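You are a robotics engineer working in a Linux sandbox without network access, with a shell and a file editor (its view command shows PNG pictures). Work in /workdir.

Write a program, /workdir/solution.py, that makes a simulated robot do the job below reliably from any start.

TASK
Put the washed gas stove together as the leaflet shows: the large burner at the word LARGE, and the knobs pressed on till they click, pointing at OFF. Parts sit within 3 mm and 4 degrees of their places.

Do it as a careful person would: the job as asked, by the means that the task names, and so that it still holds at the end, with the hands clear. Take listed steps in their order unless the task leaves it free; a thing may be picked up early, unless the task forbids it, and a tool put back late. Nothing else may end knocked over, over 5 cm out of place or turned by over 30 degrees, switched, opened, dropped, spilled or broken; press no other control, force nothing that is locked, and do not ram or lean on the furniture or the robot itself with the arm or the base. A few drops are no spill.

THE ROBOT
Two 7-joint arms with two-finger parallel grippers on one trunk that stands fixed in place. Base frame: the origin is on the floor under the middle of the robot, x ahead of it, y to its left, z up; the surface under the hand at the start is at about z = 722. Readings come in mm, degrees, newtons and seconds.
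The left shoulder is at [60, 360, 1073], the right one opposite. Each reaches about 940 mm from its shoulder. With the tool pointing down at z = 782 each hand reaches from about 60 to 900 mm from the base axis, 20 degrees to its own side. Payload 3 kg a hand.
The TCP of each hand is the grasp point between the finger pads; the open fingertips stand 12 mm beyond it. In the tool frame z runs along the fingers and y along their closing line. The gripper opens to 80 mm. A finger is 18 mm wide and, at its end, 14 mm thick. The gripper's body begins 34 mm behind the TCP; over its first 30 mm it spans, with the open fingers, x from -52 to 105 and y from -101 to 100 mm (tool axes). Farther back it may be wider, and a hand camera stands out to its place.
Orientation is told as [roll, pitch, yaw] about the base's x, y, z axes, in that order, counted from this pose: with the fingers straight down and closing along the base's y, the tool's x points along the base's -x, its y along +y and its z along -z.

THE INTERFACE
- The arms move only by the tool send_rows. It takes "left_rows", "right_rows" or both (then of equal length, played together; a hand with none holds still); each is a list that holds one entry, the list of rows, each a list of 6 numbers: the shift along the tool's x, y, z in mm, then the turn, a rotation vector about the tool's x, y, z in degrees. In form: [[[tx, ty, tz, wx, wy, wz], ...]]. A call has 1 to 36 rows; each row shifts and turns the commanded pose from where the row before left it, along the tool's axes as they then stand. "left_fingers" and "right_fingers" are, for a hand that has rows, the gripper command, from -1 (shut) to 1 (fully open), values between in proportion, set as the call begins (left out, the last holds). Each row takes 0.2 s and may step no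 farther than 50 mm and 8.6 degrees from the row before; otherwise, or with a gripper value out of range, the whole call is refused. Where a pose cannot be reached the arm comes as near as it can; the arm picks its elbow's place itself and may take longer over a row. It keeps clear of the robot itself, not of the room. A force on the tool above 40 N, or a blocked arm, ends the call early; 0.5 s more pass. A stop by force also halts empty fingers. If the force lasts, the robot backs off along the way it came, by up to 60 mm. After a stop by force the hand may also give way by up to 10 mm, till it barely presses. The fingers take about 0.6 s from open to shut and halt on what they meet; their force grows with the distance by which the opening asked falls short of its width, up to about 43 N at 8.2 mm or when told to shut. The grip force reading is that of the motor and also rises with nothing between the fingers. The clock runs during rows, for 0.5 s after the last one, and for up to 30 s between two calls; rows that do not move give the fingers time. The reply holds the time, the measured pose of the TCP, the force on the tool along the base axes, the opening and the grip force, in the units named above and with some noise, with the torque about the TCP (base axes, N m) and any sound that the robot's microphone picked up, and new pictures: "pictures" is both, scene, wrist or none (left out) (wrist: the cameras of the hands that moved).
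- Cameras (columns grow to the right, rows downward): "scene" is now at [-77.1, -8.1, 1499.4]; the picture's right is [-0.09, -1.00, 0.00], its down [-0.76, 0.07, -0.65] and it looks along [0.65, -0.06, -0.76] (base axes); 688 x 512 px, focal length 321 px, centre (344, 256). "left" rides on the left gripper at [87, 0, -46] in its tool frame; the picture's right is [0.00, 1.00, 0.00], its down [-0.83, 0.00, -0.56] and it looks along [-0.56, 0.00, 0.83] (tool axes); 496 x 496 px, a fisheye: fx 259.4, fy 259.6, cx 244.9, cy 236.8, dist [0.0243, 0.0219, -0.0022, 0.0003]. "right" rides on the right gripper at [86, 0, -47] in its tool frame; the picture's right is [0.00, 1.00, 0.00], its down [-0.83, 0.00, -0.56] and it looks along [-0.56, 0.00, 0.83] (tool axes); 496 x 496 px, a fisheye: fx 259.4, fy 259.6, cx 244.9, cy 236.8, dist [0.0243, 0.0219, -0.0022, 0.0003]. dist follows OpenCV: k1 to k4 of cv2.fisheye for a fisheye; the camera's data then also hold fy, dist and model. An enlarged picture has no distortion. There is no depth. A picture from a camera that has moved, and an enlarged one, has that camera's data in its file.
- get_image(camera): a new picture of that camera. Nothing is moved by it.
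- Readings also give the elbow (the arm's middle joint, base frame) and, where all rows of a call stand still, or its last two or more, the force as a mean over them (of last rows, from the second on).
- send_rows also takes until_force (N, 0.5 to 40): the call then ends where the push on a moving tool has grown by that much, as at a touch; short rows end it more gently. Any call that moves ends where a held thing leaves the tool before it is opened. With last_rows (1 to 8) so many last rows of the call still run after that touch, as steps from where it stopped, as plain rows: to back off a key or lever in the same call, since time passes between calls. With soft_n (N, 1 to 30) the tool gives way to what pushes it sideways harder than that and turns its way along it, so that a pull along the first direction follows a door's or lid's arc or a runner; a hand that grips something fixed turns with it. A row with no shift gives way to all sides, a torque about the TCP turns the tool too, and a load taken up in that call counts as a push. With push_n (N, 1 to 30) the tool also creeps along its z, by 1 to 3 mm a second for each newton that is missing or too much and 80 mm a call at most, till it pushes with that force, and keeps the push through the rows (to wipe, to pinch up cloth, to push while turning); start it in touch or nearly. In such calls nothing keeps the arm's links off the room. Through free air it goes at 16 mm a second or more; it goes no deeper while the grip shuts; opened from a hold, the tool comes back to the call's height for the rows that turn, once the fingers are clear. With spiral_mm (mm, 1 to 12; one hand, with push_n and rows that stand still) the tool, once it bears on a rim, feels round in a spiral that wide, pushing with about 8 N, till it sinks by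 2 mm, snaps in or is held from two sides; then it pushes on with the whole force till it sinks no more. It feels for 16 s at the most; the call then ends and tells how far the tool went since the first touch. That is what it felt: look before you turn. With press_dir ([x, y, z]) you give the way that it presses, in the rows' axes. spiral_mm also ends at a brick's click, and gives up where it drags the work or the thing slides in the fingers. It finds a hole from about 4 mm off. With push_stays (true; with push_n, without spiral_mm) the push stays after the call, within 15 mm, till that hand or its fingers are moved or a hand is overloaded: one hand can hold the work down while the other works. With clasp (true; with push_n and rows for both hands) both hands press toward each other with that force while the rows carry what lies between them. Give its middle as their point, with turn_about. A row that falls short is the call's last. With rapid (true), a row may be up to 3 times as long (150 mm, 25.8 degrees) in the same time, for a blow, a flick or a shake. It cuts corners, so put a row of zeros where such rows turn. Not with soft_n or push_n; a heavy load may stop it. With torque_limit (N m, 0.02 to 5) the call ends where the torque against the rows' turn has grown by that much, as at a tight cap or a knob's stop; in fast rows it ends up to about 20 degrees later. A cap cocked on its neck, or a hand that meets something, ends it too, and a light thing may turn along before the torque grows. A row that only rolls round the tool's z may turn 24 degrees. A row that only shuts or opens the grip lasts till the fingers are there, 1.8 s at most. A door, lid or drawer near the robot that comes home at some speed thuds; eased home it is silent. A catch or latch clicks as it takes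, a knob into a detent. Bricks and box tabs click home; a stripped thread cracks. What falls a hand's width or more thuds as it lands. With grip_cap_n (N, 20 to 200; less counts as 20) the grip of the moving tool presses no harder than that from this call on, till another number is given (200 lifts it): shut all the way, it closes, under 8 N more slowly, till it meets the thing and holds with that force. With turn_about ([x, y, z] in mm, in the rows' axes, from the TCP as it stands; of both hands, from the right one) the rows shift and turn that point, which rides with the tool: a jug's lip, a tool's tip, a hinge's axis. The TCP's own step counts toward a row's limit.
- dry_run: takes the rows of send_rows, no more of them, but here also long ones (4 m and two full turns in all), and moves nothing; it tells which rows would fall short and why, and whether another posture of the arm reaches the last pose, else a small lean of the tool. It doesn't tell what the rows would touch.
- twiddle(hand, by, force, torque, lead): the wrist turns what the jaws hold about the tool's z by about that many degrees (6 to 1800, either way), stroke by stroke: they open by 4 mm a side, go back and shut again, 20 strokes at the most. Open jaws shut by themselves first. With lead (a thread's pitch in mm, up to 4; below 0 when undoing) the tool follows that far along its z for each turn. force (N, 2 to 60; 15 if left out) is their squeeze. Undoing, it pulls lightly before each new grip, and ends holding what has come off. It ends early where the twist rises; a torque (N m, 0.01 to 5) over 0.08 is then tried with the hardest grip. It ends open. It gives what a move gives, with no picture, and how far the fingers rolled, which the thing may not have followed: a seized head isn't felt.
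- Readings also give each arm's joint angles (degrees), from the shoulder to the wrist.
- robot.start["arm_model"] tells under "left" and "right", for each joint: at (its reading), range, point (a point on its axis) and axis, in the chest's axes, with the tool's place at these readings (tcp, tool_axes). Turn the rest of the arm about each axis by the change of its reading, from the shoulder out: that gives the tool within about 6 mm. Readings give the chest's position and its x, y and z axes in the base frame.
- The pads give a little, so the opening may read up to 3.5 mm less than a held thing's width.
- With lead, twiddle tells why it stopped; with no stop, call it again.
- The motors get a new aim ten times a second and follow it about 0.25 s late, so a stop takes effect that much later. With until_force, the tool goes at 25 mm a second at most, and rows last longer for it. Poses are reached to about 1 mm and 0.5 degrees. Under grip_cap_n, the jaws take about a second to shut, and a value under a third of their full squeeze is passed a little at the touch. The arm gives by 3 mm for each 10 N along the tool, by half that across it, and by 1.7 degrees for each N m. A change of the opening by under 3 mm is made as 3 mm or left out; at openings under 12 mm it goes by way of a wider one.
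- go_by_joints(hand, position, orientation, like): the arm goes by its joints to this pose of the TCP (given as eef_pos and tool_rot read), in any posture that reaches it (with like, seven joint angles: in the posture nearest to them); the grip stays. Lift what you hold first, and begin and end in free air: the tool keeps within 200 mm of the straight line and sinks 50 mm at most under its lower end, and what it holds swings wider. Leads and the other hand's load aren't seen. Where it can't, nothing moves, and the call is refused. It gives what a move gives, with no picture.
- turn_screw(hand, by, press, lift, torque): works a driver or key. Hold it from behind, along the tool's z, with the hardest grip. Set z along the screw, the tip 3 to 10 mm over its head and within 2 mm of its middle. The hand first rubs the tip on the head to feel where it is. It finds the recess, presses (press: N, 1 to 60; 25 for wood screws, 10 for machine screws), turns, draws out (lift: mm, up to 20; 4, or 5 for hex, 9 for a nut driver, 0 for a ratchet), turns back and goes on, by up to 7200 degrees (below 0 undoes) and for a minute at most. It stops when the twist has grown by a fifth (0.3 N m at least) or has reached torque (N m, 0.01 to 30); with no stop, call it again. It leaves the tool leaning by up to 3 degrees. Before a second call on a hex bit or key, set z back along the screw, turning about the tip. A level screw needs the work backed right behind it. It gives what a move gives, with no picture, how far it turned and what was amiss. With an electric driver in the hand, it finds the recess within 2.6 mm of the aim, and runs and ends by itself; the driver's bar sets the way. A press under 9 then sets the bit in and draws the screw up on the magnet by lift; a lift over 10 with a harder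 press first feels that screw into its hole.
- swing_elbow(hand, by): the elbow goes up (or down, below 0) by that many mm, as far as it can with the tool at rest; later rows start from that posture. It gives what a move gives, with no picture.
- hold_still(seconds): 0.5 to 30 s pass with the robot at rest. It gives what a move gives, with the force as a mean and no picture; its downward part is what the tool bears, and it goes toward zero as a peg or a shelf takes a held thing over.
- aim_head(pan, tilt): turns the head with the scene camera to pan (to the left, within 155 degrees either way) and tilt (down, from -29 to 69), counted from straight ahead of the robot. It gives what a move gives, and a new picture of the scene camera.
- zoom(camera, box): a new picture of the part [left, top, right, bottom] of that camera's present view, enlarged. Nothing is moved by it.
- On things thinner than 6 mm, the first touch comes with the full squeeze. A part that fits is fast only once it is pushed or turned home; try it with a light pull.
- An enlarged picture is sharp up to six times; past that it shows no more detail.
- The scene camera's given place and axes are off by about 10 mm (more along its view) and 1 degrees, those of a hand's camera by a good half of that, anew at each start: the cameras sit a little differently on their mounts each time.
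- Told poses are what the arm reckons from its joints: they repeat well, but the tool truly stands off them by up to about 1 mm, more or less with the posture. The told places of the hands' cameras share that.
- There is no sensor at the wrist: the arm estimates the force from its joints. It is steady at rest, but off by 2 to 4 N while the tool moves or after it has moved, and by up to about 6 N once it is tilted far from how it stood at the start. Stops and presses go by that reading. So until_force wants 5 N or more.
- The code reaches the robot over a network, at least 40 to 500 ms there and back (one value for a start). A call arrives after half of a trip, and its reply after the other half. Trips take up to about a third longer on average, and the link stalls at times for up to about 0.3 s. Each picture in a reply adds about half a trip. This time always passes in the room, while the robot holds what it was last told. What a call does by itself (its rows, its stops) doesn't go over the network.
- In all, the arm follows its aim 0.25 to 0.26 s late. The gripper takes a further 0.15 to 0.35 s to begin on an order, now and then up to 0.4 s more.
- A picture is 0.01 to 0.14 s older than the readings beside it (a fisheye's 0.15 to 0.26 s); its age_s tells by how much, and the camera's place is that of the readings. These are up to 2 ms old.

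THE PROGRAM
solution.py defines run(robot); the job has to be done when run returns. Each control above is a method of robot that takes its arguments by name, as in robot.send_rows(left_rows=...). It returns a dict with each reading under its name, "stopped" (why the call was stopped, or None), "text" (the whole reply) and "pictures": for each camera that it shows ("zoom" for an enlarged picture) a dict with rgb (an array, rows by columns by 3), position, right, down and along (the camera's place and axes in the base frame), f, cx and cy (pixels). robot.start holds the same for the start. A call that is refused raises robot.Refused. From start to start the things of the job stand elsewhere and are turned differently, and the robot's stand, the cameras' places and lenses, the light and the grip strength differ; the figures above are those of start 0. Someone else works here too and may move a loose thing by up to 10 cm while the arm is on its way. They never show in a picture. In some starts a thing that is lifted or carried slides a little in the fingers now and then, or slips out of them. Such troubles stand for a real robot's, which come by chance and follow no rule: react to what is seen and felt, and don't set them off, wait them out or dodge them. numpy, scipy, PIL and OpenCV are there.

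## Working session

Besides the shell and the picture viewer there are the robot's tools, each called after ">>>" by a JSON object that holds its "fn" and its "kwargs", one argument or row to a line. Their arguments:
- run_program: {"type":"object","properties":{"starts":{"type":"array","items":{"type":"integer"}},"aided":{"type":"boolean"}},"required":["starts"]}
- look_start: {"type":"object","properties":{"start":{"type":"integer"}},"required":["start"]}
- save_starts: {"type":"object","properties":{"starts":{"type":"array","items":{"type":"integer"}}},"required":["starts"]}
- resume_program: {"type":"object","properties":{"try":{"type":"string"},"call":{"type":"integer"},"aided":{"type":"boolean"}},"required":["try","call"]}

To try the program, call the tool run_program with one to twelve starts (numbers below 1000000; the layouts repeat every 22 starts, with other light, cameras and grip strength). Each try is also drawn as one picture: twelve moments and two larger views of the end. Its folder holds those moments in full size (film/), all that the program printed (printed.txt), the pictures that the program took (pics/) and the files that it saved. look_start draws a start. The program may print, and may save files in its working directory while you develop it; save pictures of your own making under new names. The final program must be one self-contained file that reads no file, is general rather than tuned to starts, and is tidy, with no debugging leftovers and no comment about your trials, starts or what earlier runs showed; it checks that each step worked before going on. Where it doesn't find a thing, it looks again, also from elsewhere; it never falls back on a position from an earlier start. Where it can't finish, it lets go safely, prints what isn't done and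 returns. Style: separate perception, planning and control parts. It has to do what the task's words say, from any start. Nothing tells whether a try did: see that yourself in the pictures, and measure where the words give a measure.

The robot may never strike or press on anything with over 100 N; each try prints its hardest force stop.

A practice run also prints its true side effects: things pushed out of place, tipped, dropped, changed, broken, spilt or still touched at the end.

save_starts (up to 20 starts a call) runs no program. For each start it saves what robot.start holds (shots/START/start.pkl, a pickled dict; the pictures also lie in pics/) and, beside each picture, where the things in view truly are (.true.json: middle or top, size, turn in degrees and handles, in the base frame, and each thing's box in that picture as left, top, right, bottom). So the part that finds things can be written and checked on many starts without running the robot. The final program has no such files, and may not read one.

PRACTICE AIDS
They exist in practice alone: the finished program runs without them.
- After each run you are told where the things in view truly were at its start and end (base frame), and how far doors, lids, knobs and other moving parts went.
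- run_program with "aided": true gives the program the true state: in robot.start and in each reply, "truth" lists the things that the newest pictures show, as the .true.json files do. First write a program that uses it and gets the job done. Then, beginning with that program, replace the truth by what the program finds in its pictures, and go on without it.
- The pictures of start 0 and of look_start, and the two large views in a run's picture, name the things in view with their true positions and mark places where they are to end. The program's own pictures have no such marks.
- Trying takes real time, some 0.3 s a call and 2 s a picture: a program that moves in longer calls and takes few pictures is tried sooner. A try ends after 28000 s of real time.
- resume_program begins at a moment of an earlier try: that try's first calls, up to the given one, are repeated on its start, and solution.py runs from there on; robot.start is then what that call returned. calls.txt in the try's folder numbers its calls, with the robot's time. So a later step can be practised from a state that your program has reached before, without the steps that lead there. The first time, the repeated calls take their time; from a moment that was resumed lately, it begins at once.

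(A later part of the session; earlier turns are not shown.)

```bash
cd /workdir && cat src/d_scene.py
```

```text
SURE_FIND = 1.3     # the merit from which on a search needn't go on


def spot_stove(view):
    """The rough pose of the stove from its red top, or None."""
    step = 4.0
    grid = plane_grid(shift(600, 0, ROUGH_TABLE_HEIGHT + STOVE_HEIGHT), 550, 900, step)
    red = (redness(view.sample(view.project(grid))) > 0.12).astype(np.uint8)
    red = cv2.morphologyEx(red, cv2.MORPH_OPEN, np.ones((5, 5), np.uint8))
    count, labels, stats, _ = cv2.connectedComponentsWithStats(red)
    if count < 2:
        return None
    top = grid[labels == 1 + stats[1:, cv2.CC_STAT_AREA].argmax()]
    middle, sides, angle = cv2.minAreaRect(top[:, :2].astype(np.float32))
    if np.abs(np.sort(sides) / (2 * STOVE_HALF) - 1).max() > 0.2:
        return None
    return level_pose((*middle, top[0, 2]), wrapped(angle + 90 * (sides[0] > sides[1]), 180))


def adjust(sightings, stove):
    """The stove's pose and each camera's error on its mount that explain all sightings of the stove.

    Each arm may stand a little off its told poses.
    """
    def unpack(values):
        pose = nudged(stove, [*values[:3], 0, 0, values[3]])
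        return pose, dict(zip(sightings, values[4:].reshape(-1, 9)))

    def misfit(values):
        pose, errors = unpack(values)
        terms = [values[:4] / [100, 100, 15, 10]]
        for hand, error in errors.items():
            terms.append(error / [6, 6, 8, 0.6, 0.6, 0.6, 0.4, 0.4, 0.2])
            for view, seen in sightings[hand].items():
                camera = shift(*error[6:]) @ nudged(view.told_pose, error[:6])
                points = transform(pose, seen.points)
                off = ((view.project(points, camera) - seen.pixels) * seen.normals).sum(1)
                terms.append(off / (0.06 * pixels_per_mm(view, points.mean(0)) + 0.08) / np.sqrt(len(off)))
        return np.concatenate(terms)

    pose, errors = unpack(least_squares(misfit, np.zeros(4 + 9 * len(sightings)), method="lm").x)
    return pose, {hand: nudged(np.eye(4), error[:6]) for hand, error in errors.items()}


def likeness(first, second):
    first, second = first - first.mean(), second - second.mean()
    return (first * second).sum() / max(np.sqrt((first ** 2).sum() * (second ** 2).sum()), 1e-9)


def find_large_burner(view, stove):
    """The burner whose word is unlike the two that read SMALL, or None if the words aren't clear."""
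    words = []
    for word in BURNER_WORDS:
        pixels = view.project(plane_grid(stove @ word, 14, 38, 0.5))
        if not view.shows(pixels).all():
            return None
        green = view.sample(pixels)[..., 1]
        words.append(cv2.GaussianBlur(green, (0, 0), 1.5) - cv2.GaussianBlur(green, (0, 0), 5))
    alike = [cv2.matchTemplate(words[odd - 1], words[odd - 2][8:-8, 8:-8], cv2.TM_CCOEFF_NORMED).max()
             for odd in range(3)]
    _, second, best = np.sort(alike)
    return int(np.argmax(alike)) if best > 0.7 and best - second > 0.15 else None


def find_leaflet(views, stove):
    """The leaning sheet behind the stove: the plane on which two views agree about its red pictures."""
    def sheet(distance, yaw):
        return stove @ level_pose((distance, 0, -STOVE_HEIGHT), yaw) @ turn(Y * (LEAFLET_LEAN - 90))

    def prints(pose):
        grid = plane_grid(pose @ shift(100), 90, 450, 6)
        return [view.sample(view.project(grid), red) for view, red in zip(views, reds)]

    reds = [cv2.GaussianBlur(np.clip(redness(view.image) - 0.04, 0, 0.1), (0, 0), 1.5) for view in views]
    planes = [sheet(distance, yaw) for distance in range(220, 500, 5) for yaw in span(16, 2)]
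    pose = max(planes, key=lambda plane: likeness(*prints(plane)))
    if likeness(*prints(pose)) < 0.5:
        return None
    printed = np.minimum(np.max(prints(pose), axis=0).mean(1), 0.01)
    filling = np.convolve(printed, np.ones(65), "same")
    middle = span(450, 6)[filling > 0.995 * filling.max()].mean()
    return LEAFLET.moved(pose @ shift(y=middle))


def colour_doubt(view, kind, pose):
    """How much the colours of its upper faces speak against a part at this pose; glare may brighten black."""
    colour = np.median(view.colours(transform(pose, circle(*kind.face, 8)[0])), axis=0)
    bright = colour.mean() / view.light
    if brassy(colour) != (kind.colour == "brass") or colour[0] > 1.7 * colour[1] + 10:
        return np.inf
    return 0.35 * {"brass": False, "black": bright > 0.44, "steel": bright < 0.3}[kind.colour]


def circle_votes(edges, radius):
    """How well a circle of that many pixels about each pixel runs along edges."""
    xs, ys = np.meshgrid(span(radius + 2, 1), span(radius + 2, 1))
    weights = np.exp(-(np.hypot(xs, ys) - radius) ** 2)
    doubled = np.exp(2j * np.arctan2(ys, xs)) * weights / weights.sum()
    return cv2.filter2D(edges[..., 0], -1, doubled.real) + cv2.filter2D(edges[..., 1], -1, doubled.imag)


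def spot_circles(view, floor):
    """Each kind with the poses on a level floor at which the view shows its circles."""
    step = np.clip((view.eye[2] - floor) / 180, 1.2, 2)
    grid = plane_grid(shift(*view.eye[:2], floor), 220 * step, 220 * step, step)
    fields = {}
    for kind in KINDS:
        votes = 0
        for radius, level in kind.circles:
            if level not in fields:
                pixels = view.project(grid + Z * level)
                fields[level] = edge_field(view.sample(pixels), 1.0) * view.shows(pixels)[..., None]
            votes = votes + circle_votes(fields[level], radius / step) / len(kind.circles)
        for place in grid[(votes > 0.3) & (votes == cv2.dilate(votes, np.ones((15, 15))))]:
            yield kind, shift(*place)


def shown_share(view, kind, pose, cover):
    return view.sees(transform(pose, circle(*kind.circles[0], 6)[0]), cover).mean()


def fit_upright(view, kind, pose, cover, scope):
    """Fits a part that stands level near the pose."""
    guesses = [pose @ turn(Z * yaw) for yaw in np.arange(0, kind.symmetry or 1, 10)]
    return locate([view], kind.shape, guesses, scope, (10, 10, 0, 0, 0, 10 * bool(kind.symmetry)), cover)


def spot_parts(view, world):
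    """The loose parts that stand upright in the view, as (merit, kind, pose)."""
    fixed, cover = world.obstacles(*world.loose_parts()), world.furniture()
    known = [(part.kind, part.pose) for part in world.loose_parts() if not part.lost and not world.askew(part)]
    circles = [*spot_circles(view, world.table), *spot_circles(view, world.stove[2, 3])]
    for kind, pose in known + circles:
        sharpness = min(pixels_per_mm(view, place_of(pose)), 1)
        if (abs(world.floor_under(place_of(pose)) - pose[2, 3]) > 1 or sharpness < 0.5
                or kind is not SUPPORT and colour_doubt(view, kind, pose) > 1
                or shown_share(view, kind, pose, cover) < 0.5
                or clearance(transform(pose, kind.skin), fixed) < -2):
            continue
        seen = fit_upright(view, kind, pose, cover, max(4, kind.radius / 5))
        merit = seen.merit - colour_doubt(view, kind, seen.pose)
        if merit > 1.0:
            yield merit + sharpness + 0.1 * len(kind.circles), kind, seen.pose


def overlap(part, other):
    return (apart(part.pose, other.pose) < 15
            or clearance(transform(part.pose, part.kind.skin), other.solids()) < -2)


def in_plain_sight(view, world, part):
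    steep = unit(view.eye - place_of(part.pose))[2] > 0.6
    return steep and shown_share(view, part.kind, part.pose, world.cover(part.pose, part)) > 0.7


def take_stock(views, world):
    """Brings the places of the loose parts up to date; gives those that the views show."""
    found = []
    for _, kind, pose in sorted((entry for view in views for entry in spot_parts(view, world)),
                                key=lambda entry: -entry[0]):
        if not any(overlap(Part(kind, pose), thing) for thing in found):
            found.append(Part(kind, pose))
    unseen, seen = world.loose_parts(), []
    for part in unseen:
        part.lost = part.lost or any(in_plain_sight(view, world, part) for view in views)
    for moved in (False, True):
        for thing in list(found):
            alike = [part for part in unseen if part.kind is thing.kind
                     and (part.lost if moved else part.pose is not None and apart(part.pose, thing.pose) < 15)]
            if alike:
                part = min(alike, key=lambda one: np.inf if one.pose is None else apart(one.pose, thing.pose))
                part.pose, part.lost = thing.pose, False
                found.remove(thing)
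                unseen.remove(part)
                seen.append(part)
    return seen


def attitudes(kind, step):
    """Turns of a part that are spread evenly over all that its outline can tell apart."""
    for tilt in np.arange(0, 181, step):
        for way in np.linspace(0, 360, max(1, round(360 * np.sin(np.radians(tilt)) / step)), endpoint=False):
            for yaw in np.arange(0, min(kind.symmetry, 180) or 1, 22.5 if kind is SUPPORT else 45):
                yield turn(tilt * direction(way)) @ turn(Z * yaw)


def strange_places(views, world, kind, centre):
    """The places round a centre at which all views show the most edges within the size of a part."""
    step, peaks = 3.0, []
    grid = plane_grid(shift(*centre[:2]), 330, 330, step)
    disc = cv2.getStructuringElement(cv2.MORPH_ELLIPSE, (2 * round(kind.radius / step) + 3,) * 2)
    nearness = 1 / (1 + length(grid[..., :2] - centre[:2]) / 200)
    for level in world.table + np.arange(15, 150, 25):
        counts = []
        for view in views:
            pixels, free = view.project(grid + Z * level), view.sees(grid + Z * level)
            edges, tint = (cv2.filter2D(view.sample(pixels, image) * free, -1, disc)
                           for image in (length(view.edges(1.5)), view.tint))
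            counts.append(edges * tint)
        votes = np.sort(counts, axis=0)[:2].mean(0) * nearness * (np.abs(level - world.floor_under(grid) - 40) < 35)
        best = (votes > 1) & (votes == cv2.dilate(votes, disc))
        peaks += zip(votes[best], grid[best] + Z * level)
    places = []
    for _, place in sorted(peaks, key=lambda peak: -peak[0]):
        if all(length(place - other) > kind.radius + 15 for other in places):
            places.append(place)
            yield place


def fit_freely(views, world, part, place):
    """Fits a part with its middle near a place, however it lies; gives the best few sightings."""
    kind, cover = part.kind, world.cover(shift(*place), part)
    foot = shift(z=-kind.height / 2)
    shape, step, angle = kind.all_round.moved(foot), max(kind.radius / 7, 4.5), 20.0
    poses = [world.lowered(kind, shift(*place) @ attitude @ foot) @ inverse(foot) for attitude in attitudes(kind, angle)]
    poses = [shift(z=max(place[2] - pose[2, 3], 15)) @ pose for pose in poses]
    found = sweep(views, shape, poses, lattice(np.eye(3), (3 * step, 3 * step, 18), [step] * 3), step, cover)
    by_tilt = {}
    for _, pose in found:
        by_tilt.setdefault(round(tilt_of(pose)), pose)
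    for pose in [by_tilt.pop(0), *by_tilt.values()][:7]:
        freedom = np.array([tilt_of(pose) > 1, tilt_of(pose) > 1, kind.symmetry > 0], float)
        for share in (0.5, 0.25, 0.12):
            poses = [pose @ turn(angle * share * change) for change in lattice(np.diag([1, 1, 1.5]), freedom, [1] * 3)]
            offsets = step * share * lattice(np.eye(3), (2, 2, 3), [1] * 3)
            score, pose = sweep(views, shape, poses, offsets, step * share, cover)[0]
        seen = refine(views, shape, pose, (5, 5, 5, *5 * freedom), cover)
        yield replace(seen, pose=seen.pose @ foot, clarity=score - 0.06 * freedom[0] - 0.06 * (tilt_of(pose) > 90))


def by_its_mark(views, pose):
    """A knob's pose, turned about if its white mark lies at the other end."""
    return max(pose, pose @ turn(180 * Z),
               key=lambda one: sum(view.colours(transform(one, [(9, 0, KNOB.height)])).sum() for view in views))


def can_rest(world, part, pose):
    """Whether the part would touch something at this pose, and sink into nothing."""
    points = transform(pose, part.kind.all_round.points)
    gap = min(clearance(points, world.obstacles(part)), points[:, 2].min() - world.table)
    return -4 < gap < 4


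def narrowed(views, world, part):
    """The views with only those edges that may be the part's."""
    alike = [other.kind.shape.moved(other.pose) for other in world.others(part)
             if part.kind.colour in ("steel", other.kind.colour) or other.kind is PAN and part.kind is not SUPPORT]
    known = joined([STOVE.moved(world.stove), *alike])
    return [view.narrowed(part.kind.colour, known) for view in views]


def search(views, world, part, centre):
    """Seeks a part that may lie in any way; gives the sighting that suits all views best."""
    views, best = narrowed(views, world, part), Sighting(part.pose)
    for place in itertools.islice(strange_places(views, world, part.kind, centre), 7):
        for seen in fit_freely(views, world, part, place):
            if seen.merit > best.merit and can_rest(world, part, seen.pose):
                best = seen
        if best.merit > SURE_FIND:
            break
    return replace(best, pose=by_its_mark(views, best.pose)) if part.kind is KNOB else best


def fit_held(view, kind, tool, hold):
    """Fits a part in the fingers, where it may have slid along the pads and turned between them."""
    closing = tool[:3, 1]
    plane = closing, unit(np.cross(closing, place_of(tool @ inverse(hold)) - view.eye))
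    shape = kind.shape.moved(inverse(hold))
    best = Sighting(tool)
    for scope, swivel in ((3, 4), (14, 36)):
        if best.merit < 1.15:
            guesses = [tool @ turn(Y * angle) for angle in span(swivel, 4)]
            best = best_of([best, locate([view], shape, guesses, scope, (3, 1, 3, 1, 5, 1), (), scope, plane)])
    # A picture tells distance poorly, so a part that hasn't visibly slid is taken to be as deep as it was gripped.
    firm = refine([view], shape, tool, (1, 1, 0, 0.1, 0.1, 1))
    if firm.agreement > best.agreement - 0.1 and abs((inverse(tool) @ firm.pose)[0, 3]) < 1:
        best.pose = firm.pose
    return replace(best, pose=best.pose @ inverse(hold))


def fit_guide(view, world, seat, part):
    """Fits the thing that guides a held part into its seat; gives the seat's pose."""
    pose = world.stove @ seat.guide_local
    cover = part.kind.shape.moved(part.pose).solids
    if seat.guide is SOCKET or seat.kind is SUPPORT:
        cover += world.cover(pose, part)
    seen = locate([view], seat.guide, [pose], 4, (3, 3, 0.2, 0, 0, 0), cover)
    return replace(seen, pose=seen.pose @ inverse(seat.guide_local) @ seat.local)


def fit_resting(view, world, part, scope=4):
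    """Fits a part near its last pose."""
    shape = part.kind.all_round if part.toppled else part.kind.shape
    slack = (3, 3, 1, 2, 2, 5 * bool(part.kind.symmetry))
    return locate([view], shape, [part.pose], scope, slack, world.cover(part.pose, part))


def sits_in(pose, world, seat):
    miss = inverse(world.stove @ seat.local) @ pose
    turned = wrapped(yaw_of(miss), seat.kind.symmetry) if seat.kind.symmetry else 0
    return length(miss[:2, 3]) < 3 and abs(miss[2, 3]) < 2.8 and tilt_of(miss) < 3 and abs(turned) < 3


def looks_seated(view, world, seat):
    seen = fit_resting(view, world, seat.part)
    return seen.merit > 0.95 and sits_in(seen.pose, world, seat)
```

```bash
cd /workdir && cat src/e_plan.py
```

```text
# ======================================================================================
# Planning
# ======================================================================================

UPPER_ARM, FOREARM, WRIST_OFFSET, WRIST_TO_TCP = 326.6, 392.8, 88.0, 207.0
FOREARM_BALLS = np.array([(0, 0), (0, 45), (0, 90), (60, 0), (60, 75), (120, 0), (120, 60), (180, 20)])
ARM_RADIUS = 54.0
EASY_REACH = 330.0, 750.0
PITCHES = 0, 10, 18, 24, 29, 33, 37, 42, -10, -18, -24
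TIPPING_PITCHES = 0, 18, 26, 33, 42, 50, 58, -18, -26, -33, -40
CARRY_MARGIN = 18.0
RAKE_SLACK = 48.0   # how far a raked part trails behind the middle of the ring
STRAIN = 125.0      # the cost of a hold from which on a part is better pulled nearer first
HAND_SKIN = np.vstack([solid.skin(12) for solid in (*HAND_BODY, Drum(46, -160, -106, bore=40))])
HAND_SKIN = HAND_SKIN[(HAND_SKIN[:, 2] > -72) | (length(HAND_SKIN[:, :2]) > 45)]


def tool_pose(place, yaw, pitch=0.0):
    """A pose of the tool pointing down; the pitch swings its fingers toward its camera's side."""
    return level_pose(place, yaw) @ turn(Y * pitch) @ TOOL_DOWN


def raised(pose, by):
    return shift(z=by) @ pose


def at_height(pose, height):
    return raised(pose, height - pose[2, 3])


def bearing(hand, place):
    return heading(place - SHOULDERS[hand])


def distance_from(hand, pose):
    return length((place_of(pose) - SHOULDERS[hand])[:2])


def nearest_hand(pose):
    return min(SIDES, key=lambda hand: distance_from(hand, pose))


def twist(hand, pose):
    """How far the last joint stands from the middle of its range."""
    return wrapped(yaw_of(pose @ TOOL_DOWN) - bearing(hand, place_of(pose)) + 45 * SIDES[hand])


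def wrist_of(hand, pose):
    flange = transform(pose, -WRIST_TO_TCP * Z)
    inward = SHOULDERS[hand] - flange
    return flange + WRIST_OFFSET * unit(inward - (inward @ pose[:3, 2]) * pose[:3, 2])


def forearm_of(hand, pose):
    """The centres of balls that fill the wrist and the forearm, which bulges on its inner side."""
    wrist = wrist_of(hand, pose)
    back = unit(SHOULDERS[hand] - wrist)
    inner = SIDES[hand] * unit(np.cross(back, pose[:3, 2]))
    return wrist + FOREARM_BALLS @ [back, inner]


def spare_reach(hand, pose):
    """By how much the arm falls short of being stretched; below 0 if it can't take the pose."""
    reach = wrist_of(hand, pose) - SHOULDERS[hand]
    stretch = length(reach)
    cosines = unit(reach) @ pose[:3, 2], (stretch ** 2 + FOREARM ** 2 - UPPER_ARM ** 2) / (2 * stretch * FOREARM)
    to_tool, to_forearm = np.degrees(np.arccos(np.clip(cosines, -1, 1)))
    if abs(twist(hand, pose)) > 150 or to_forearm - to_tool > 12 or stretch < 225:
        return -np.inf
    return UPPER_ARM + FOREARM - stretch


def between(hand, start, end, shares):
    """Poses along a straight move that skirts the shoulder and turns the way the last joint allows."""
    def values(pose):
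        yaw = twist(hand, pose) + bearing(hand, place_of(pose)) - 45 * SIDES[hand]
        return np.r_[place_of(pose), yaw, turn_vector(turn(-Z * yaw) @ pose @ TOOL_DOWN)]

    first, last = values(start), values(end)
    mixes = first + np.outer(shares, last - first)
    shoulder = SHOULDERS[hand][:2]
    nearest = min(EASY_REACH[0], length(first[:2] - shoulder), length(last[:2] - shoulder))
    outward = mixes[:, :2] - shoulder
    mixes[:, :2] = shoulder + unit(outward) * np.maximum(length(outward), nearest)[:, None]
    return [level_pose(mix[:3], mix[3]) @ turn(mix[4:]) @ TOOL_DOWN for mix in mixes]


def swing(hand, start, end):
    """The angle through which the tool turns on a straight move."""
    poses = between(hand, start, end, np.linspace(0, 1, 5))
    return sum(length(turn_vector(inverse(one) @ two)) for one, two in zip(poses, poses[1:]))


def viewpoints(hand, mount, obstacles, target, yaw, pitch, distance, slant):
    """Poses whose camera sees the target from a distance, slanted from the vertical.

    Each asks less of the wrist than the one before.
    """
    wanted, skin = twist(hand, tool_pose(target, yaw)), np.vstack([HAND_SKIN, finger_skin(FULL_OPENING)])
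    for limit, share in ((140, 1.0), (115, 0.5), (80, 0.0)):
        allowed = yaw + np.clip(wanted, -limit, limit) - wanted
        pose = tool_pose(np.zeros(3), allowed, pitch * share)
        eye = target + distance * transform(turn(Z * allowed) @ turn(-Y * slant), Z)
        pose = shift(*eye - place_of(pose @ mount)) @ pose
        outward = direction(bearing(hand, place_of(pose)))
        options = (shift(*outward * by) @ pose for by in sorted(span(600, 10), key=abs))
        yield from itertools.islice((option for option in options if 25 < spare_reach(hand, option) < 460
                                     and clearance(transform(option, skin), obstacles) > 25), 1)


def depth_behind(world, pose):
    """How far a pose lies behind the room in which the hand can turn without touching the leaflet."""
    back, _, height = transform(inverse(world.stove), place_of(pose))
    return max(back - 210, 0) if height < 220 else 0


def in_the_open(world, hand, pose):
    """The pose shifted to where the hand can turn: away from the leaflet, and within easy reach."""
    pose = shift(*-depth_behind(world, pose) * world.stove[:3, 0]) @ pose
    distance = distance_from(hand, pose)
    return shift(*direction(bearing(hand, place_of(pose))) * (np.clip(distance, *EASY_REACH) - distance)) @ pose


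def route(world, hand, start, end, height):
    """Waypoints from start to end that keep the tool at least at this height while it travels."""
    first, last = ends = [at_height(pose, max(pose[2, 3], height)) for pose in (start, end)]
    beside_leaflet = apart(first, last) > 30 and max(depth_behind(world, pose) for pose in ends) > 100
    detour = [in_the_open(world, hand, pose) for pose in ends] if beside_leaflet or swing(hand, *ends) > 6 else []
    waypoints = [end]
    for pose in reversed([first, *detour, last]):
        if not any(np.allclose(pose[:3, :3], other[:3, :3], atol=0.02)
                   and length(place_of(pose) - place_of(other)) < 6 for other in (start, waypoints[0])):
            waypoints.insert(0, pose)
    return waypoints


@dataclass
class Plan:
    """How one hand takes a part to its seat, or to a place from which it can get there."""
    hand: str
    part: Part
    manner: str                 # "carry", "tip" it up, drag it by a "hook" or a "pinch", or "rake" with it
    hold: np.ndarray            # the tool's pose in the part's frame
    cost: float = 0.0
    goal: np.ndarray = None
    seat: Seat = None
    catch: Part = None          # what is raked
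    pull: np.ndarray = None     # the stroke of the rake from its goal on

    @property
    def width(self):
        return 2 * self.part.kind.radius if self.manner == "tip" else self.part.kind.grip_width

    @property
    def opening(self):
        """The opening of the fingers as they come down."""
        return FULL_OPENING if self.manner == "hook" else min(self.width + 18, FULL_OPENING)


def cheapest_first(plans):
    return sorted((plan for plan in plans if plan.cost < np.inf), key=lambda plan: plan.cost)


def finger_drop(pitch):
    """How far the lowest corner of the fingers lies under the TCP."""
    return direction(abs(pitch))[:2] @ (FINGERTIP, 9)


def carrying_holds(part, pitch, outward):
    kind = part.kind
    height = Z * (kind.grip_floor + finger_drop(pitch))
    if kind is SUPPORT:
        return [tool_pose(direction(prong) * 48 + direction(yaw) * pitch / 5 + height, yaw, pitch)
                for prong in range(0, 360, 90) for yaw in (prong, prong + 180)]
    return [tool_pose(height, yaw, pitch) for yaw in ((0, 180) if kind is KNOB else outward + np.arange(0, 360, 15))]


def pinching_holds(part, pitch, outward):
    """Holds on the near side of a small round part that lies too far out."""
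    kind = part.kind
    if kind not in (*BASES, *RINGS, *CAPS):
        return []
    height = Z * (kind.height - 14 + finger_drop(pitch))
    return [tool_pose(height - direction(yaw) * (11 + kind.radius / 4), yaw + 180 * (pitch > 0), pitch)
            for yaw in outward + span(30, 7.5)]


def hooking_holds(part, pitch, outward):
    """Holds with one finger of the open hand inside the near rim of a part that lies too far out."""
    kind = part.kind
    if kind not in (PAN, SUPPORT, *RINGS):
        return []
    radius, height = (2, 10) if kind in RINGS else (kind.radius - 17, 4.5)
    tips = [Z * (height + finger_drop(pitch)) - direction(outward + aside) * radius for aside in span(15, 15)]
    return [tool_pose(tip, outward + 180 * (pitch > 0), pitch) @ shift(y=side * (FULL_OPENING / 2 + 7))
            for tip in tips for side in (-1, 1)]


def tipping_holds(part, pitch, outward):
    """Holds across the waist of a toppled part, with the tool leaning by the pitch to any side."""
    if part.kind.waist is None or pitch < 0:
        return
    up = part.pose[2, :3]
    for way in outward + yaw_of(part.pose) + np.arange(0, 360 if pitch else 1, 20):
        back = transform(turn(Z * way) @ turn(Y * pitch), Z) @ part.pose[:3, :3]
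        for flip in (0, 180):
            hold = tool_pose(Z * part.kind.waist, heading(back), np.degrees(np.arccos(np.clip(back[2], -1, 1))))
            hold = hold @ level_pose(-7 * Z, flip)
            lowest = (transform(hold, finger_skin(FULL_OPENING)) @ up).min() + part.kind.depth(part.pose)
            if lowest > -7:
                yield shift(*up * max(2 - lowest, 0)) @ hold


HOLDS = {"carry": carrying_holds, "pinch": pinching_holds, "hook": hooking_holds, "tip": tipping_holds}


@functools.cache
def finger_skin(opening):
    return np.vstack([box.skin(5) for box in finger_boxes(opening)])


def awkwardness(world, hand, tool, opening, obstacles, own=()):
    """What speaks against a pose of the tool at a part; infinite if it is out of reach or would touch something."""
    spare = min(spare_reach(hand, raised(tool, by)) for by in (0, 140))
    pitch = tilt_of(tool @ TOOL_DOWN)
    sideways = abs(np.cross(direction(bearing(hand, place_of(tool))), tool[:3, 2])[2])
    if spare < 1.5 or sideways > (0.42 if spare < 60 else 0.75):
        return np.inf
    tips = transform(tool, finger_skin(opening))
    fingers = clearance(tips, obstacles, 10)
    if fingers < -1 or tips[:, 2].min() < world.table:
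        return np.inf
    body = transform(tool, HAND_SKIN)
    room = min(clearance(body, [*obstacles, *own], 20), body[:, 2].min() - world.table,
               clearance(forearm_of(hand, tool), obstacles, ARM_RADIUS + 20) - ARM_RADIUS)
    if room < 6:
        return np.inf
    flat_sight = max(-tool[2, 0], 0)
    return (pitch + 30 * sideways + 100 * flat_sight + max(25 - spare, 0) + 2 * (20 - room) + 2 * (10 - fingers)
            + abs(twist(hand, tool)) / 25)


def distrust(part, hold):
    """What speaks against a hold that is much like one that has failed."""
    gaps = [inverse(part.pose @ hold) @ miss for miss in part.misses]
    return 60 * sum(length(place_of(gap)) < 12 and length(turn_vector(gap)) < 25 for gap in gaps)


def pickups(world, part, manner="carry"):
    """The ways to get at a part in this manner, the best first."""
    obstacles, own, plans = world.obstacles(part), part.solids(), []
    if manner == "hook":
        obstacles, own = obstacles + own, []
    for hand, pitch in itertools.product(SIDES, PITCHES):
        holds = HOLDS[manner](part, pitch, bearing(hand, place_of(part.pose)) - yaw_of(part.pose))
        options = [Plan(hand, part, manner, hold, distrust(part, hold)) for hold in holds]
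        for plan in options:
            plan.cost += awkwardness(world, hand, part.pose @ plan.hold, plan.opening, obstacles, own)
        plans += cheapest_first(options)[:None if part.kind.symmetry or part.toppled else 2]
    return cheapest_first(plans)


def delivery(world, plan, pose, obstacles):
    """The plan with its goal at this pose, turned as suits the hand best."""
    place, step = place_of(pose), plan.seat and plan.seat.kind.symmetry or 15
    goals = [level_pose(place, yaw) @ shift(*-place) @ pose for yaw in np.arange(0, 360, step)]
    costs = [awkwardness(world, plan.hand, goal @ plan.hold, plan.opening, obstacles)
             + abs(twist(plan.hand, goal @ plan.hold) - twist(plan.hand, plan.part.pose @ plan.hold)) / 40
             if spare_reach(plan.hand, goal @ plan.hold) > 10 else np.inf for goal in goals]
    return replace(plan, cost=plan.cost + min(costs), goal=goals[np.argmin(costs)])


def blocked(world, seat, part):
    """Whether another loose part lies in the way down to the seat."""
    way = np.vstack([transform(raised(world.stove @ seat.local, by), seat.kind.skin) for by in range(0, 60, 10)])
    loose = [solid for other in world.loose_parts() if other is not part and not other.lost for solid in other.solids()]
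    return clearance(way, loose) < 3


def direct_plans(world, options, seat):
    """The best ways to take a part to a seat in one go."""
    if not options or blocked(world, seat, options[0].part):
        return []
    obstacles, plans = world.obstacles(options[0].part), []
    for option in options:
        if len(plans) >= 2 and option.cost > plans[0].cost:
            break
        plan = delivery(world, replace(option, seat=seat), world.stove @ seat.local, obstacles)
        plans = cheapest_first([*plans, plan])
    return plans


def free_spots(world, part):
    """Poses on the table or on the stove's top where the part can stand with room around it."""
    kind, obstacles = part.kind, world.obstacles(part)
    for place in plane_grid(world.stove, 300, 660, 30).reshape(-1, 3):
        place[2] = world.floor_under(place)
        if place[2] > world.table:
            inside = (STOVE_HALF - np.abs(transform(inverse(world.stove), place)[:2])).min() - 8
            near = obstacles[len(STOVE_BODY):]
        else:
            inside, near = cv2.pointPolygonTest(world.extent, place[:2], True), obstacles
        if inside > kind.radius and clearance(place[None] + 5 * Z, near, 200) > kind.radius + 20:
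            yield shift(*place)


def handy_spots(world, part, hands):
    """Free spots that lie some way apart, first those that the hands reach best."""
    def stretch(spot):
        return max(abs(distance_from(hand, spot) - 530) for hand in hands)

    spots = []
    for spot in sorted(free_spots(world, part), key=stretch):
        if len(spots) < 20 and all(apart(spot, other) > 50 for other in spots):
            spots.append(spot)
    return spots


def relay_plans(world, options, target, onward):
    """Ways to set a part down where the other hand, or a better hold, has onward plans to take it to the target."""
    if not options:
        return
    part = options[0].part
    ahead = replace(world, parts=world.others(part))
    for spot in handy_spots(world, part, (options[0].hand, nearest_hand(target))):
        for plan in cheapest_first(delivery(world, option, spot, ahead.obstacles()) for option in options[:12])[:2]:
            if onward(ahead, pickups(ahead, Part(part.kind, plan.goal))):
                yield plan


def tipping_plans(world, part):
    """Ways to set a toppled part down on its edge, as near to upright as the hand can turn it."""
    obstacles, turns = world.obstacles(part), []
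    for plan, pitch in itertools.product(pickups(world, part, "tip"), TIPPING_PITCHES):
        attitude = tool_pose(np.zeros(3), 0, pitch) @ inverse(plan.hold)
        attitude[:3, 3] = 0
        turns.append(replace(plan, cost=plan.cost + 10 * max(tilt_of(attitude), 12) + abs(pitch), goal=attitude))
    spots = {hand: handy_spots(world, part, [hand])[:8] for hand in SIDES}
    for plan in cheapest_first(turns)[:60]:
        poses = [world.lowered(part.kind, spot @ plan.goal) for spot in spots[plan.hand]]
        yield from cheapest_first(delivery(world, plan, pose, obstacles) for pose in poses)[:1]


def refuge(world, plan):
    """The plan with its goal at the nearest spot where the part can be left, or None."""
    obstacles = world.obstacles(plan.part)
    spots = sorted(free_spots(world, plan.part), key=lambda spot: apart(spot, plan.part.pose))
    plans = (delivery(world, replace(plan, seat=None), spot, obstacles) for spot in spots)
    return next((plan for plan in plans if plan.cost < np.inf), None)


def far_out(part):
    return distance_from(nearest_hand(part.pose), part.pose) > 800


def free_run(world, plan, start, way, obstacles):
    """How far the plan's hand can slide its part that way from a pose."""
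    room = min(clearance(transform(start, plan.part.kind.skin), obstacles) - 1, 12)
    for distance in range(0, 150, 10):
        pose = shift(*way * (distance + 10)) @ start
        if (clearance(transform(pose, plan.part.kind.skin), obstacles) < room
                or awkwardness(world, plan.hand, pose @ plan.hold, plan.opening, obstacles) == np.inf):
            break
    return distance


def dragging_plans(world, part):
    """Ways to pull a part over the table toward a hand that can't lift it where it lies."""
    obstacles, plans = world.obstacles(part), []
    for plan in pickups(world, part, "hook") + pickups(world, part, "pinch"):
        for aside in span(60, 30) if plan.manner == "pinch" else (0,):
            way = -direction(bearing(plan.hand, place_of(part.pose)) + aside)
            distance = free_run(world, plan, part.pose, way, obstacles)
            goal = shift(*way * distance) @ part.pose
            gain = distance_from(plan.hand, part.pose) - distance_from(plan.hand, goal)
            if gain > 8:
                plans.append(replace(plan, cost=plan.cost + abs(aside) / 2 - gain, goal=goal))
    return cheapest_first(plans)


def raking_plans(world, options, catch):
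    """Ways to lower a pan support's ring round a part beyond the fingers' reach, and pull it in."""
    if not options:
        return []
    hand, plans = nearest_hand(catch.pose), []
    obstacles, outward = world.obstacles(options[0].part, catch), bearing(hand, place_of(catch.pose))
    play = SUPPORT.solids[0].bore - catch.kind.radius
    middle = world.grounded(catch.pose @ shift(z=catch.kind.waist))
    for offset in -direction(outward + span(70, 10)) * (play - 6):
        pose = shift(*place_of(middle) + offset + 2 * Z)
        room = clearance(transform(pose, SUPPORT.skin), obstacles, 15)
        holds = [plan for plan in options if plan.hand == hand and room > 6]
        for plan in cheapest_first(delivery(world, plan, pose, obstacles) for plan in holds)[:2]:
            for way in -direction(outward + span(80, 20)):
                pull = way * free_run(world, plan, plan.goal, way, obstacles)
                gain = distance_from(hand, middle) - distance_from(hand, shift(*pull - way * RAKE_SLACK) @ pose)
                if gain > 10 and length(pull) > 40:
                    cost = plan.cost - gain - 4 * room
                    plans.append(replace(plan, manner="rake", cost=cost, catch=catch, pull=pull))
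    return cheapest_first(plans)


def fetching_plans(world, catch):
    """Ways to rake a part in, or to bring a rake within reach for that."""
    rakes = [pickups(world, part) for part in world.loose_parts() if part.kind is SUPPORT and not part.lost]
    onward = functools.partial(raking_plans, catch=catch)
    yield from cheapest_first(plan for options in rakes for plan in onward(world, options))[:8]
    for options in rakes:
        yield from itertools.islice(relay_plans(world, options, catch.pose, onward), 3)


def moves_toward(world, part, seat):
    """Plans that take a part to its seat or make that easier, the best first."""
    options, onward = pickups(world, part), functools.partial(direct_plans, seat=seat)
    if part.toppled:
        yield from itertools.islice(tipping_plans(world, part), 8)
    elif far_out(part) and all(plan.cost > STRAIN for plan in options):
        yield from dragging_plans(world, part)[:6]
    yield from onward(world, options)[:3]
    yield from itertools.islice(relay_plans(world, options, world.stove @ seat.local, onward), 4)


def matching(world, seats):
    """Pairs of a loose part and a seat that are the least trouble in all, the easiest first."""
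    parts = [part for part in world.loose_parts() if not part.lost and any(seat.kind is part.kind for seat in seats)]
    options = {part: pickups(world, part) for part in parts}
    costs = {(part, seat): min([400, *(plan.cost for plan in direct_plans(world, options[part], seat))])
             for part in parts for seat in seats if seat.kind is part.kind}
    choices = [list(zip(order, places)) for order in itertools.permutations(parts)
               for places in itertools.permutations(seats)]
    best = min(choices, key=lambda pairs: sum(costs.get(pair, 2000) for pair in pairs))
    return sorted((pair for pair in best if pair in costs), key=costs.get)


def next_moves(world, seats):
    """Plans that bring the step forward, the best first."""
    pairs = matching(world, seats)

    def can_wait(pair):
        """A part can't if it has fallen, or if the others will bar the way to it once they are in place."""
        part, seat = pair
        placed = {other: Part(other.kind, world.stove @ place.local) for other, place in pairs if other is not part}
        later = replace(world, parts=[placed.get(other, other) for other in world.parts])
        return not world.askew(part) and (not far_out(part) or any(moves_toward(later, part, seat)))

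    for part, seat in sorted(pairs, key=can_wait):
        yield from moves_toward(world, part, seat)
    for part, _ in pairs:
        if far_out(part) and part.kind.waist:
            yield from fetching_plans(world, part)


def sighting_pose(world, plan, lens, mount, height):
    """A pose over the stove, near the seat, from which the camera sees both the held part and what guides it."""
    above = at_height(plan.goal, height)
    if plan.seat is None:
        return above @ plan.hold
    ahead = -unit((above @ plan.hold)[:3, 0] * (1, 1, 0))
    guide = transform(world.stove @ plan.seat.guide_local, plan.seat.guide.points)
    obstacles = world.obstacles(plan.part)

    def worth(pose):
        lens.pose = pose @ plan.hold @ mount
        shown = lens.sees(guide, plan.part.kind.shape.moved(pose).solids + hand_blinds(pose @ plan.hold, plan.opening))
        return shown.mean() + min(shown.mean(), 0.25) * 3 - apart(pose, above) / 250

    poses = [shift(*offset) @ above for offset in lattice((ahead, np.cross(Z, ahead)), (120, 120), (10, 40))]
    poses = sorted((pose for pose in poses if world.over_stove(place_of(pose), 15)), key=worth, reverse=True)
    return next((pose for pose in poses
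                 if awkwardness(world, plan.hand, pose @ plan.hold, plan.opening, obstacles) < np.inf),
                above) @ plan.hold
```

```bash
cd /workdir && cat src/g_control.py
```

```text
# ======================================================================================
# Control
# ======================================================================================

STILL = [0.0] * 6
HOVER = 65.0
ARM_GIVE = 0.3      # mm for each newton along the tool


class Setback(Exception):
    """A step didn't work out; another attempt may."""


class Arm:
    """Moves one arm and takes pictures with its camera."""

    def __init__(self, robot, hand):
        self.robot, self.hand = robot, hand
        self.reply = robot.start
        self.mount_error = np.eye(4)
        self.told_mount = inverse(self.pose) @ View(robot.start["pictures"][hand]).told_pose
        self.lens = View(robot.start["pictures"][hand])
        self.rest = tool_pose((200, 740 * SIDES[hand], 1080), 0)
        self.clicks = 0

    def reading(self, name):
        return np.array(self.reply[f"{self.hand}_{name}"], float)

    @property
    def pose(self):
        pose = shift(*self.reading("eef_pos"))
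        pose[:3, :3] = Rotation.from_euler("xyz", self.reading("tool_rot"), degrees=True).as_matrix()
        return pose @ TOOL_DOWN

    @property
    def opening(self):
        return float(self.reading("opening"))

    @property
    def push(self):
        return self.reading("wrist_force")[2]

    @property
    def winding(self):
        """How far the first and third joints have turned against each other."""
        return abs(self.reading("joint angles")[2])

    @property
    def mount(self):
        return self.told_mount @ self.mount_error

    def rows_through(self, poses):
        steps = [inverse(one) @ two for one, two in zip([self.pose, *poses], poses)]
        return [[float(value) for value in (*place_of(step), *turn_vector(step))] for step in steps]

    def send(self, rows, opening=None, **options):
        """Plays the rows; tells whether they ran to their end."""
        if opening is not None:
            options[f"{self.hand}_fingers"] = float(np.clip(2 * opening / FULL_OPENING - 1, -1, 1))
        for first in range(0, len(rows), 36):
            self.reply = self.robot.send_rows(**{f"{self.hand}_rows": [rows[first:first + 36]]}, **options)
            self.clicks += any(sound in self.reply["text"] for sound in ("snap", "click"))
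            if self.reply["stopped"]:
                return False
        return True

    def eased(self, start, end, pace):
        """A pose for each row of a straight move that starts and ends gently."""
        steps = np.array(self.rows_through(between(self.hand, start, end, np.linspace(0, 1, 25))))[1:]
        rows = len(steps) * max(length(steps[:, :3]).max() / pace, length(steps[:, 3:]).max() / 8)
        strides = np.array([0.4, *[1.0] * int(np.ceil(max(rows - 0.9, 0))), 0.4, 0.1])
        return between(self.hand, start, end, np.cumsum(strides) / strides.sum())

    def is_at(self, pose, within):
        miss = inverse(pose) @ self.pose
        return length(place_of(miss)) < within and length(turn_vector(miss)) < within

    def move(self, *waypoints, opening=None, pace=45.0):
        """Moves through free air, and makes up for it if the move ends off its aim."""
        legs = zip([self.pose, *waypoints], waypoints)
        for within in (1.5, 5):
            poses = [pose for start, end in legs for pose in self.eased(start, end, pace)]
            if not self.send(self.rows_through(poses) + [STILL], opening):
                raise Setback(f"the {self.hand} arm was stopped ({self.reply['stopped']})")
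            if self.is_at(waypoints[-1], within):
                return
            legs = [(self.pose, waypoints[-1])]
        raise Setback(f"the {self.hand} arm fell short of its aim")

    def unwind(self):
        """Takes the same pose by the joints, in the posture that leaves them the most room."""
        side, pose = SIDES[self.hand], self.pose
        like = [-side * bearing(self.hand, place_of(pose)), 0, 0, 125, 0, 55, side * twist(self.hand, pose) - 45]
        self.reply = self.robot.go_by_joints(hand=self.hand, position=self.reading("eef_pos").tolist(),
                                             orientation=self.reading("tool_rot").tolist(),
                                             like=[float(angle) for angle in like])

    def raise_elbow(self):
        with contextlib.suppress(self.robot.Refused):
            self.reply = self.robot.swing_elbow(hand=self.hand, by=300)

    def press(self, force, unloaded, **options):
        """Presses straight down, then eases off till the force reads as it did without a load."""
        down = -self.pose[2, :3]
        self.send([STILL] * 10, push_n=force, press_dir=down.tolist(), **options)
        for _ in range(6):
            if self.push - unloaded < 3:
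                break
            self.send([[*(-down * ARM_GIVE * (self.push - unloaded)).tolist(), 0, 0, 0], STILL, STILL])

    def feel(self, target, force, pace):
        """Moves slowly till it arrives or meets that force; tells whether it arrived."""
        count = int(np.ceil(length(place_of(target) - place_of(self.pose)) / pace + 1e-6))
        poses = between(self.hand, self.pose, target, np.arange(1, count + 1) / count)
        return self.send(self.rows_through(poses), until_force=force)

    def set_fingers(self, opening):
        self.send([STILL, STILL], opening)

    def can_follow(self, waypoints):
        poses = []
        for start, end in zip([self.pose, *waypoints], waypoints):
            count = int(swing(self.hand, start, end) // 45) + 1
            poses += between(self.hand, start, end, np.arange(1, count + 1) / count)
        reply = self.robot.dry_run(**{f"{self.hand}_rows": [self.rows_through(poses)[:36]]})
        return "fall short" not in reply["text"]

    def view_of(self, picture):
        view = View(picture, self.mount_error)
        view.blinds = hand_blinds(view.told_pose @ inverse(self.told_mount), self.opening)
        return view

    def corrected(self, view):
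        """An earlier view of this camera, placed by the latest calibration."""
        view.pose = view.told_pose @ self.mount_error
        return view

    def look(self):
        return self.view_of(self.robot.get_image(camera=self.hand)["pictures"][self.hand])

    def look_at(self, points):
        """An enlarged picture that holds the points."""
        pixels = self.lens.project(points, self.pose @ self.mount)
        low = np.clip(pixels.min(0) - 14, 0, self.lens.size - 40)
        high = np.clip(pixels.max(0) + 14, low + 40, self.lens.size)
        box = [int(value) for value in (*low, *high)]
        return self.view_of(self.robot.zoom(camera=self.hand, box=box)["pictures"]["zoom"])


class Fitter:
    """Carries out one plan: takes the part, carries it and sets it down."""

    def __init__(self, arm, world, plan):
        self.arm, self.world, self.plan = arm, world, plan
        self.part, self.kind = plan.part, plan.part.kind
        self.hold, self.taken = plan.hold, False

    def run(self):
        """Leaves the hand empty and raised, also after a setback."""
        grip = self.part.pose @ self.hold
        work = {"carry": self.deliver, "tip": self.tip_up, "rake": self.rake, "hook": self.drag, "pinch": self.drag}
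        try:
            self.reach_down()
            work[self.plan.manner]()
        except Setback:
            self.part.misses.append(grip)
            self.part.lost = True
            if self.holding():
                self.put_aside()
            raise
        finally:
            self.let_go()

    def holding(self):
        return self.taken and abs(self.arm.opening - self.plan.width + 1) < 3

    def reach_down(self):
        arm, part, tool = self.arm, self.part, self.part.pose @ self.hold
        if not arm.feel(tool, 10, 5) and arm.pose[2, 3] > tool[2, 3] + 2:
            raise Setback(f"the hand met something on its way down to the {self.kind.name}")
        seen = fit_resting(arm.look(), self.world, part)
        if seen.merit < 0.8 or apart(seen.pose, part.pose) > 5:
            raise Setback(f"the {self.kind.name} is no longer where it was seen")

    def take(self):
        self.arm.set_fingers(0)
        self.taken = True
        if not self.holding():
            raise Setback(f"the fingers missed the {self.kind.name}")
        self.part.clicked = False

    def drag(self):
        if self.plan.manner == "pinch":
            self.arm.set_fingers(0)
        if not self.arm.feel(self.plan.goal @ self.hold, 12, 5):
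            raise Setback(f"the {self.kind.name} wouldn't slide nearer")
        self.part.pose = self.plan.goal

    def carry(self):
        arm, world = self.arm, self.world
        sag = max(self.kind.depth(pose) for pose in (self.part.pose, self.plan.goal))
        pose = sighting_pose(world, self.plan, arm.lens, arm.mount, world.top(self.part) + sag + CARRY_MARGIN)
        try:
            arm.move(*route(world, arm.hand, arm.pose, pose, pose[2, 3]))
        finally:
            self.part.pose = arm.pose @ inverse(self.hold)
        if not self.holding():
            raise Setback(f"the {self.kind.name} slipped out of the fingers")

    def check_hold(self, view):
        """Sees how the part sits in the fingers."""
        held = fit_held(view, self.kind, self.arm.pose, self.hold)
        if held.merit < 0.7:
            raise Setback(f"the {self.kind.name} can't be made out in the fingers")
        self.part.pose, self.hold = held.pose, inverse(held.pose) @ self.arm.pose

    def aim(self):
        """The pose that the part is to take."""
        view, seat = self.arm.look(), self.plan.seat
        self.check_hold(view)
        if seat is None:
            return self.plan.goal
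        guide = fit_guide(view, self.world, seat, self.part)
        if guide.merit < 0.7:
            raise Setback(f"the place for the {self.kind.name} at the {seat.name} isn't clear")
        return level_pose(place_of(guide.pose), yaw_of(self.plan.goal))

    def lower(self, goal):
        """Lowers the part, feeling round for its place if it catches on a rim; tells whether it got there."""
        arm, tool, engagement = self.arm, goal @ self.hold, self.kind.engagement

        def excess():
            return arm.pose[2, 3] - tool[2, 3]

        arm.move(at_height(tool, arm.pose[2, 3]), raised(tool, engagement + 6), pace=20)
        self.part.pose, unloaded, clicks = goal, arm.push, arm.clicks
        arm.feel(raised(tool, 0.5), 8, 1.5)
        if self.plan.seat is None or not self.holding():
            return excess() < 2.5
        if max(engagement - 6, 2.5) < excess() < engagement + 3:
            arm.press(10, unloaded, spiral_mm=4)
        if self.kind is not KNOB:
            return excess() < 2.5
        for force in (14, 22, 30):
            if arm.clicks == clicks and excess() < 8:
                arm.press(force, unloaded)
        self.part.clicked = arm.clicks > clicks
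        return self.part.clicked

    def deliver(self):
        self.take()
        self.carry()
        sighting = self.arm.pose
        for _ in range(3):
            if self.lower(self.aim()):
                return
            self.arm.move(at_height(self.arm.pose, sighting[2, 3]), sighting, pace=20)
        raise Setback(f"the {self.kind.name} wouldn't go into its place")

    def touch_down(self):
        """Lowers the part straight down till it meets something."""
        arm = self.arm
        self.part.pose = self.world.lowered(self.kind, arm.pose @ inverse(self.hold))
        if arm.feel(raised(self.part.pose @ self.hold, 6), 8, 5):
            arm.feel(raised(self.part.pose @ self.hold, -2), 6, 1.5)

    def tip_up(self):
        self.take()
        self.carry()
        self.touch_down()
        self.part.lost = True

    def rake(self):
        arm, catch, pull = self.arm, self.plan.catch, self.plan.pull
        self.take()
        self.carry()
        view = arm.look()
        self.check_hold(view)
        seen = fit_resting(view, self.world, catch, 12)
        catch.lost = True
        if seen.merit < 0.8 or apart(seen.pose, catch.pose) > 6:
            raise Setback(f"the {catch.kind.name} is no longer where it was seen")
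        tool = shift(*(place_of(seen.pose) - place_of(catch.pose))[:2]) @ self.plan.goal @ self.hold
        arm.move(at_height(tool, arm.pose[2, 3]), pace=20)
        if not arm.feel(tool, 8, 4) and arm.pose[2, 3] > tool[2, 3] + 4 or not arm.feel(shift(*pull) @ arm.pose, 12, 5):
            raise Setback(f"the {catch.kind.name} couldn't be raked in")
        catch.pose = shift(*pull - unit(pull) * RAKE_SLACK) @ self.plan.goal
        arm.move(shift(*unit(pull) * -20) @ arm.pose, pace=10)
        self.put_aside()

    def put_aside(self):
        """Stands the part on the nearest free spot."""
        self.part.pose = self.arm.pose @ inverse(self.hold)
        plan = refuge(self.world, replace(self.plan, hold=self.hold))
        if plan:
            self.plan = plan
            self.carry()
        self.touch_down()

    def let_go(self):
        self.arm.set_fingers(self.plan.opening)
        self.arm.move(raised(self.arm.pose, HOVER), pace=25)
```

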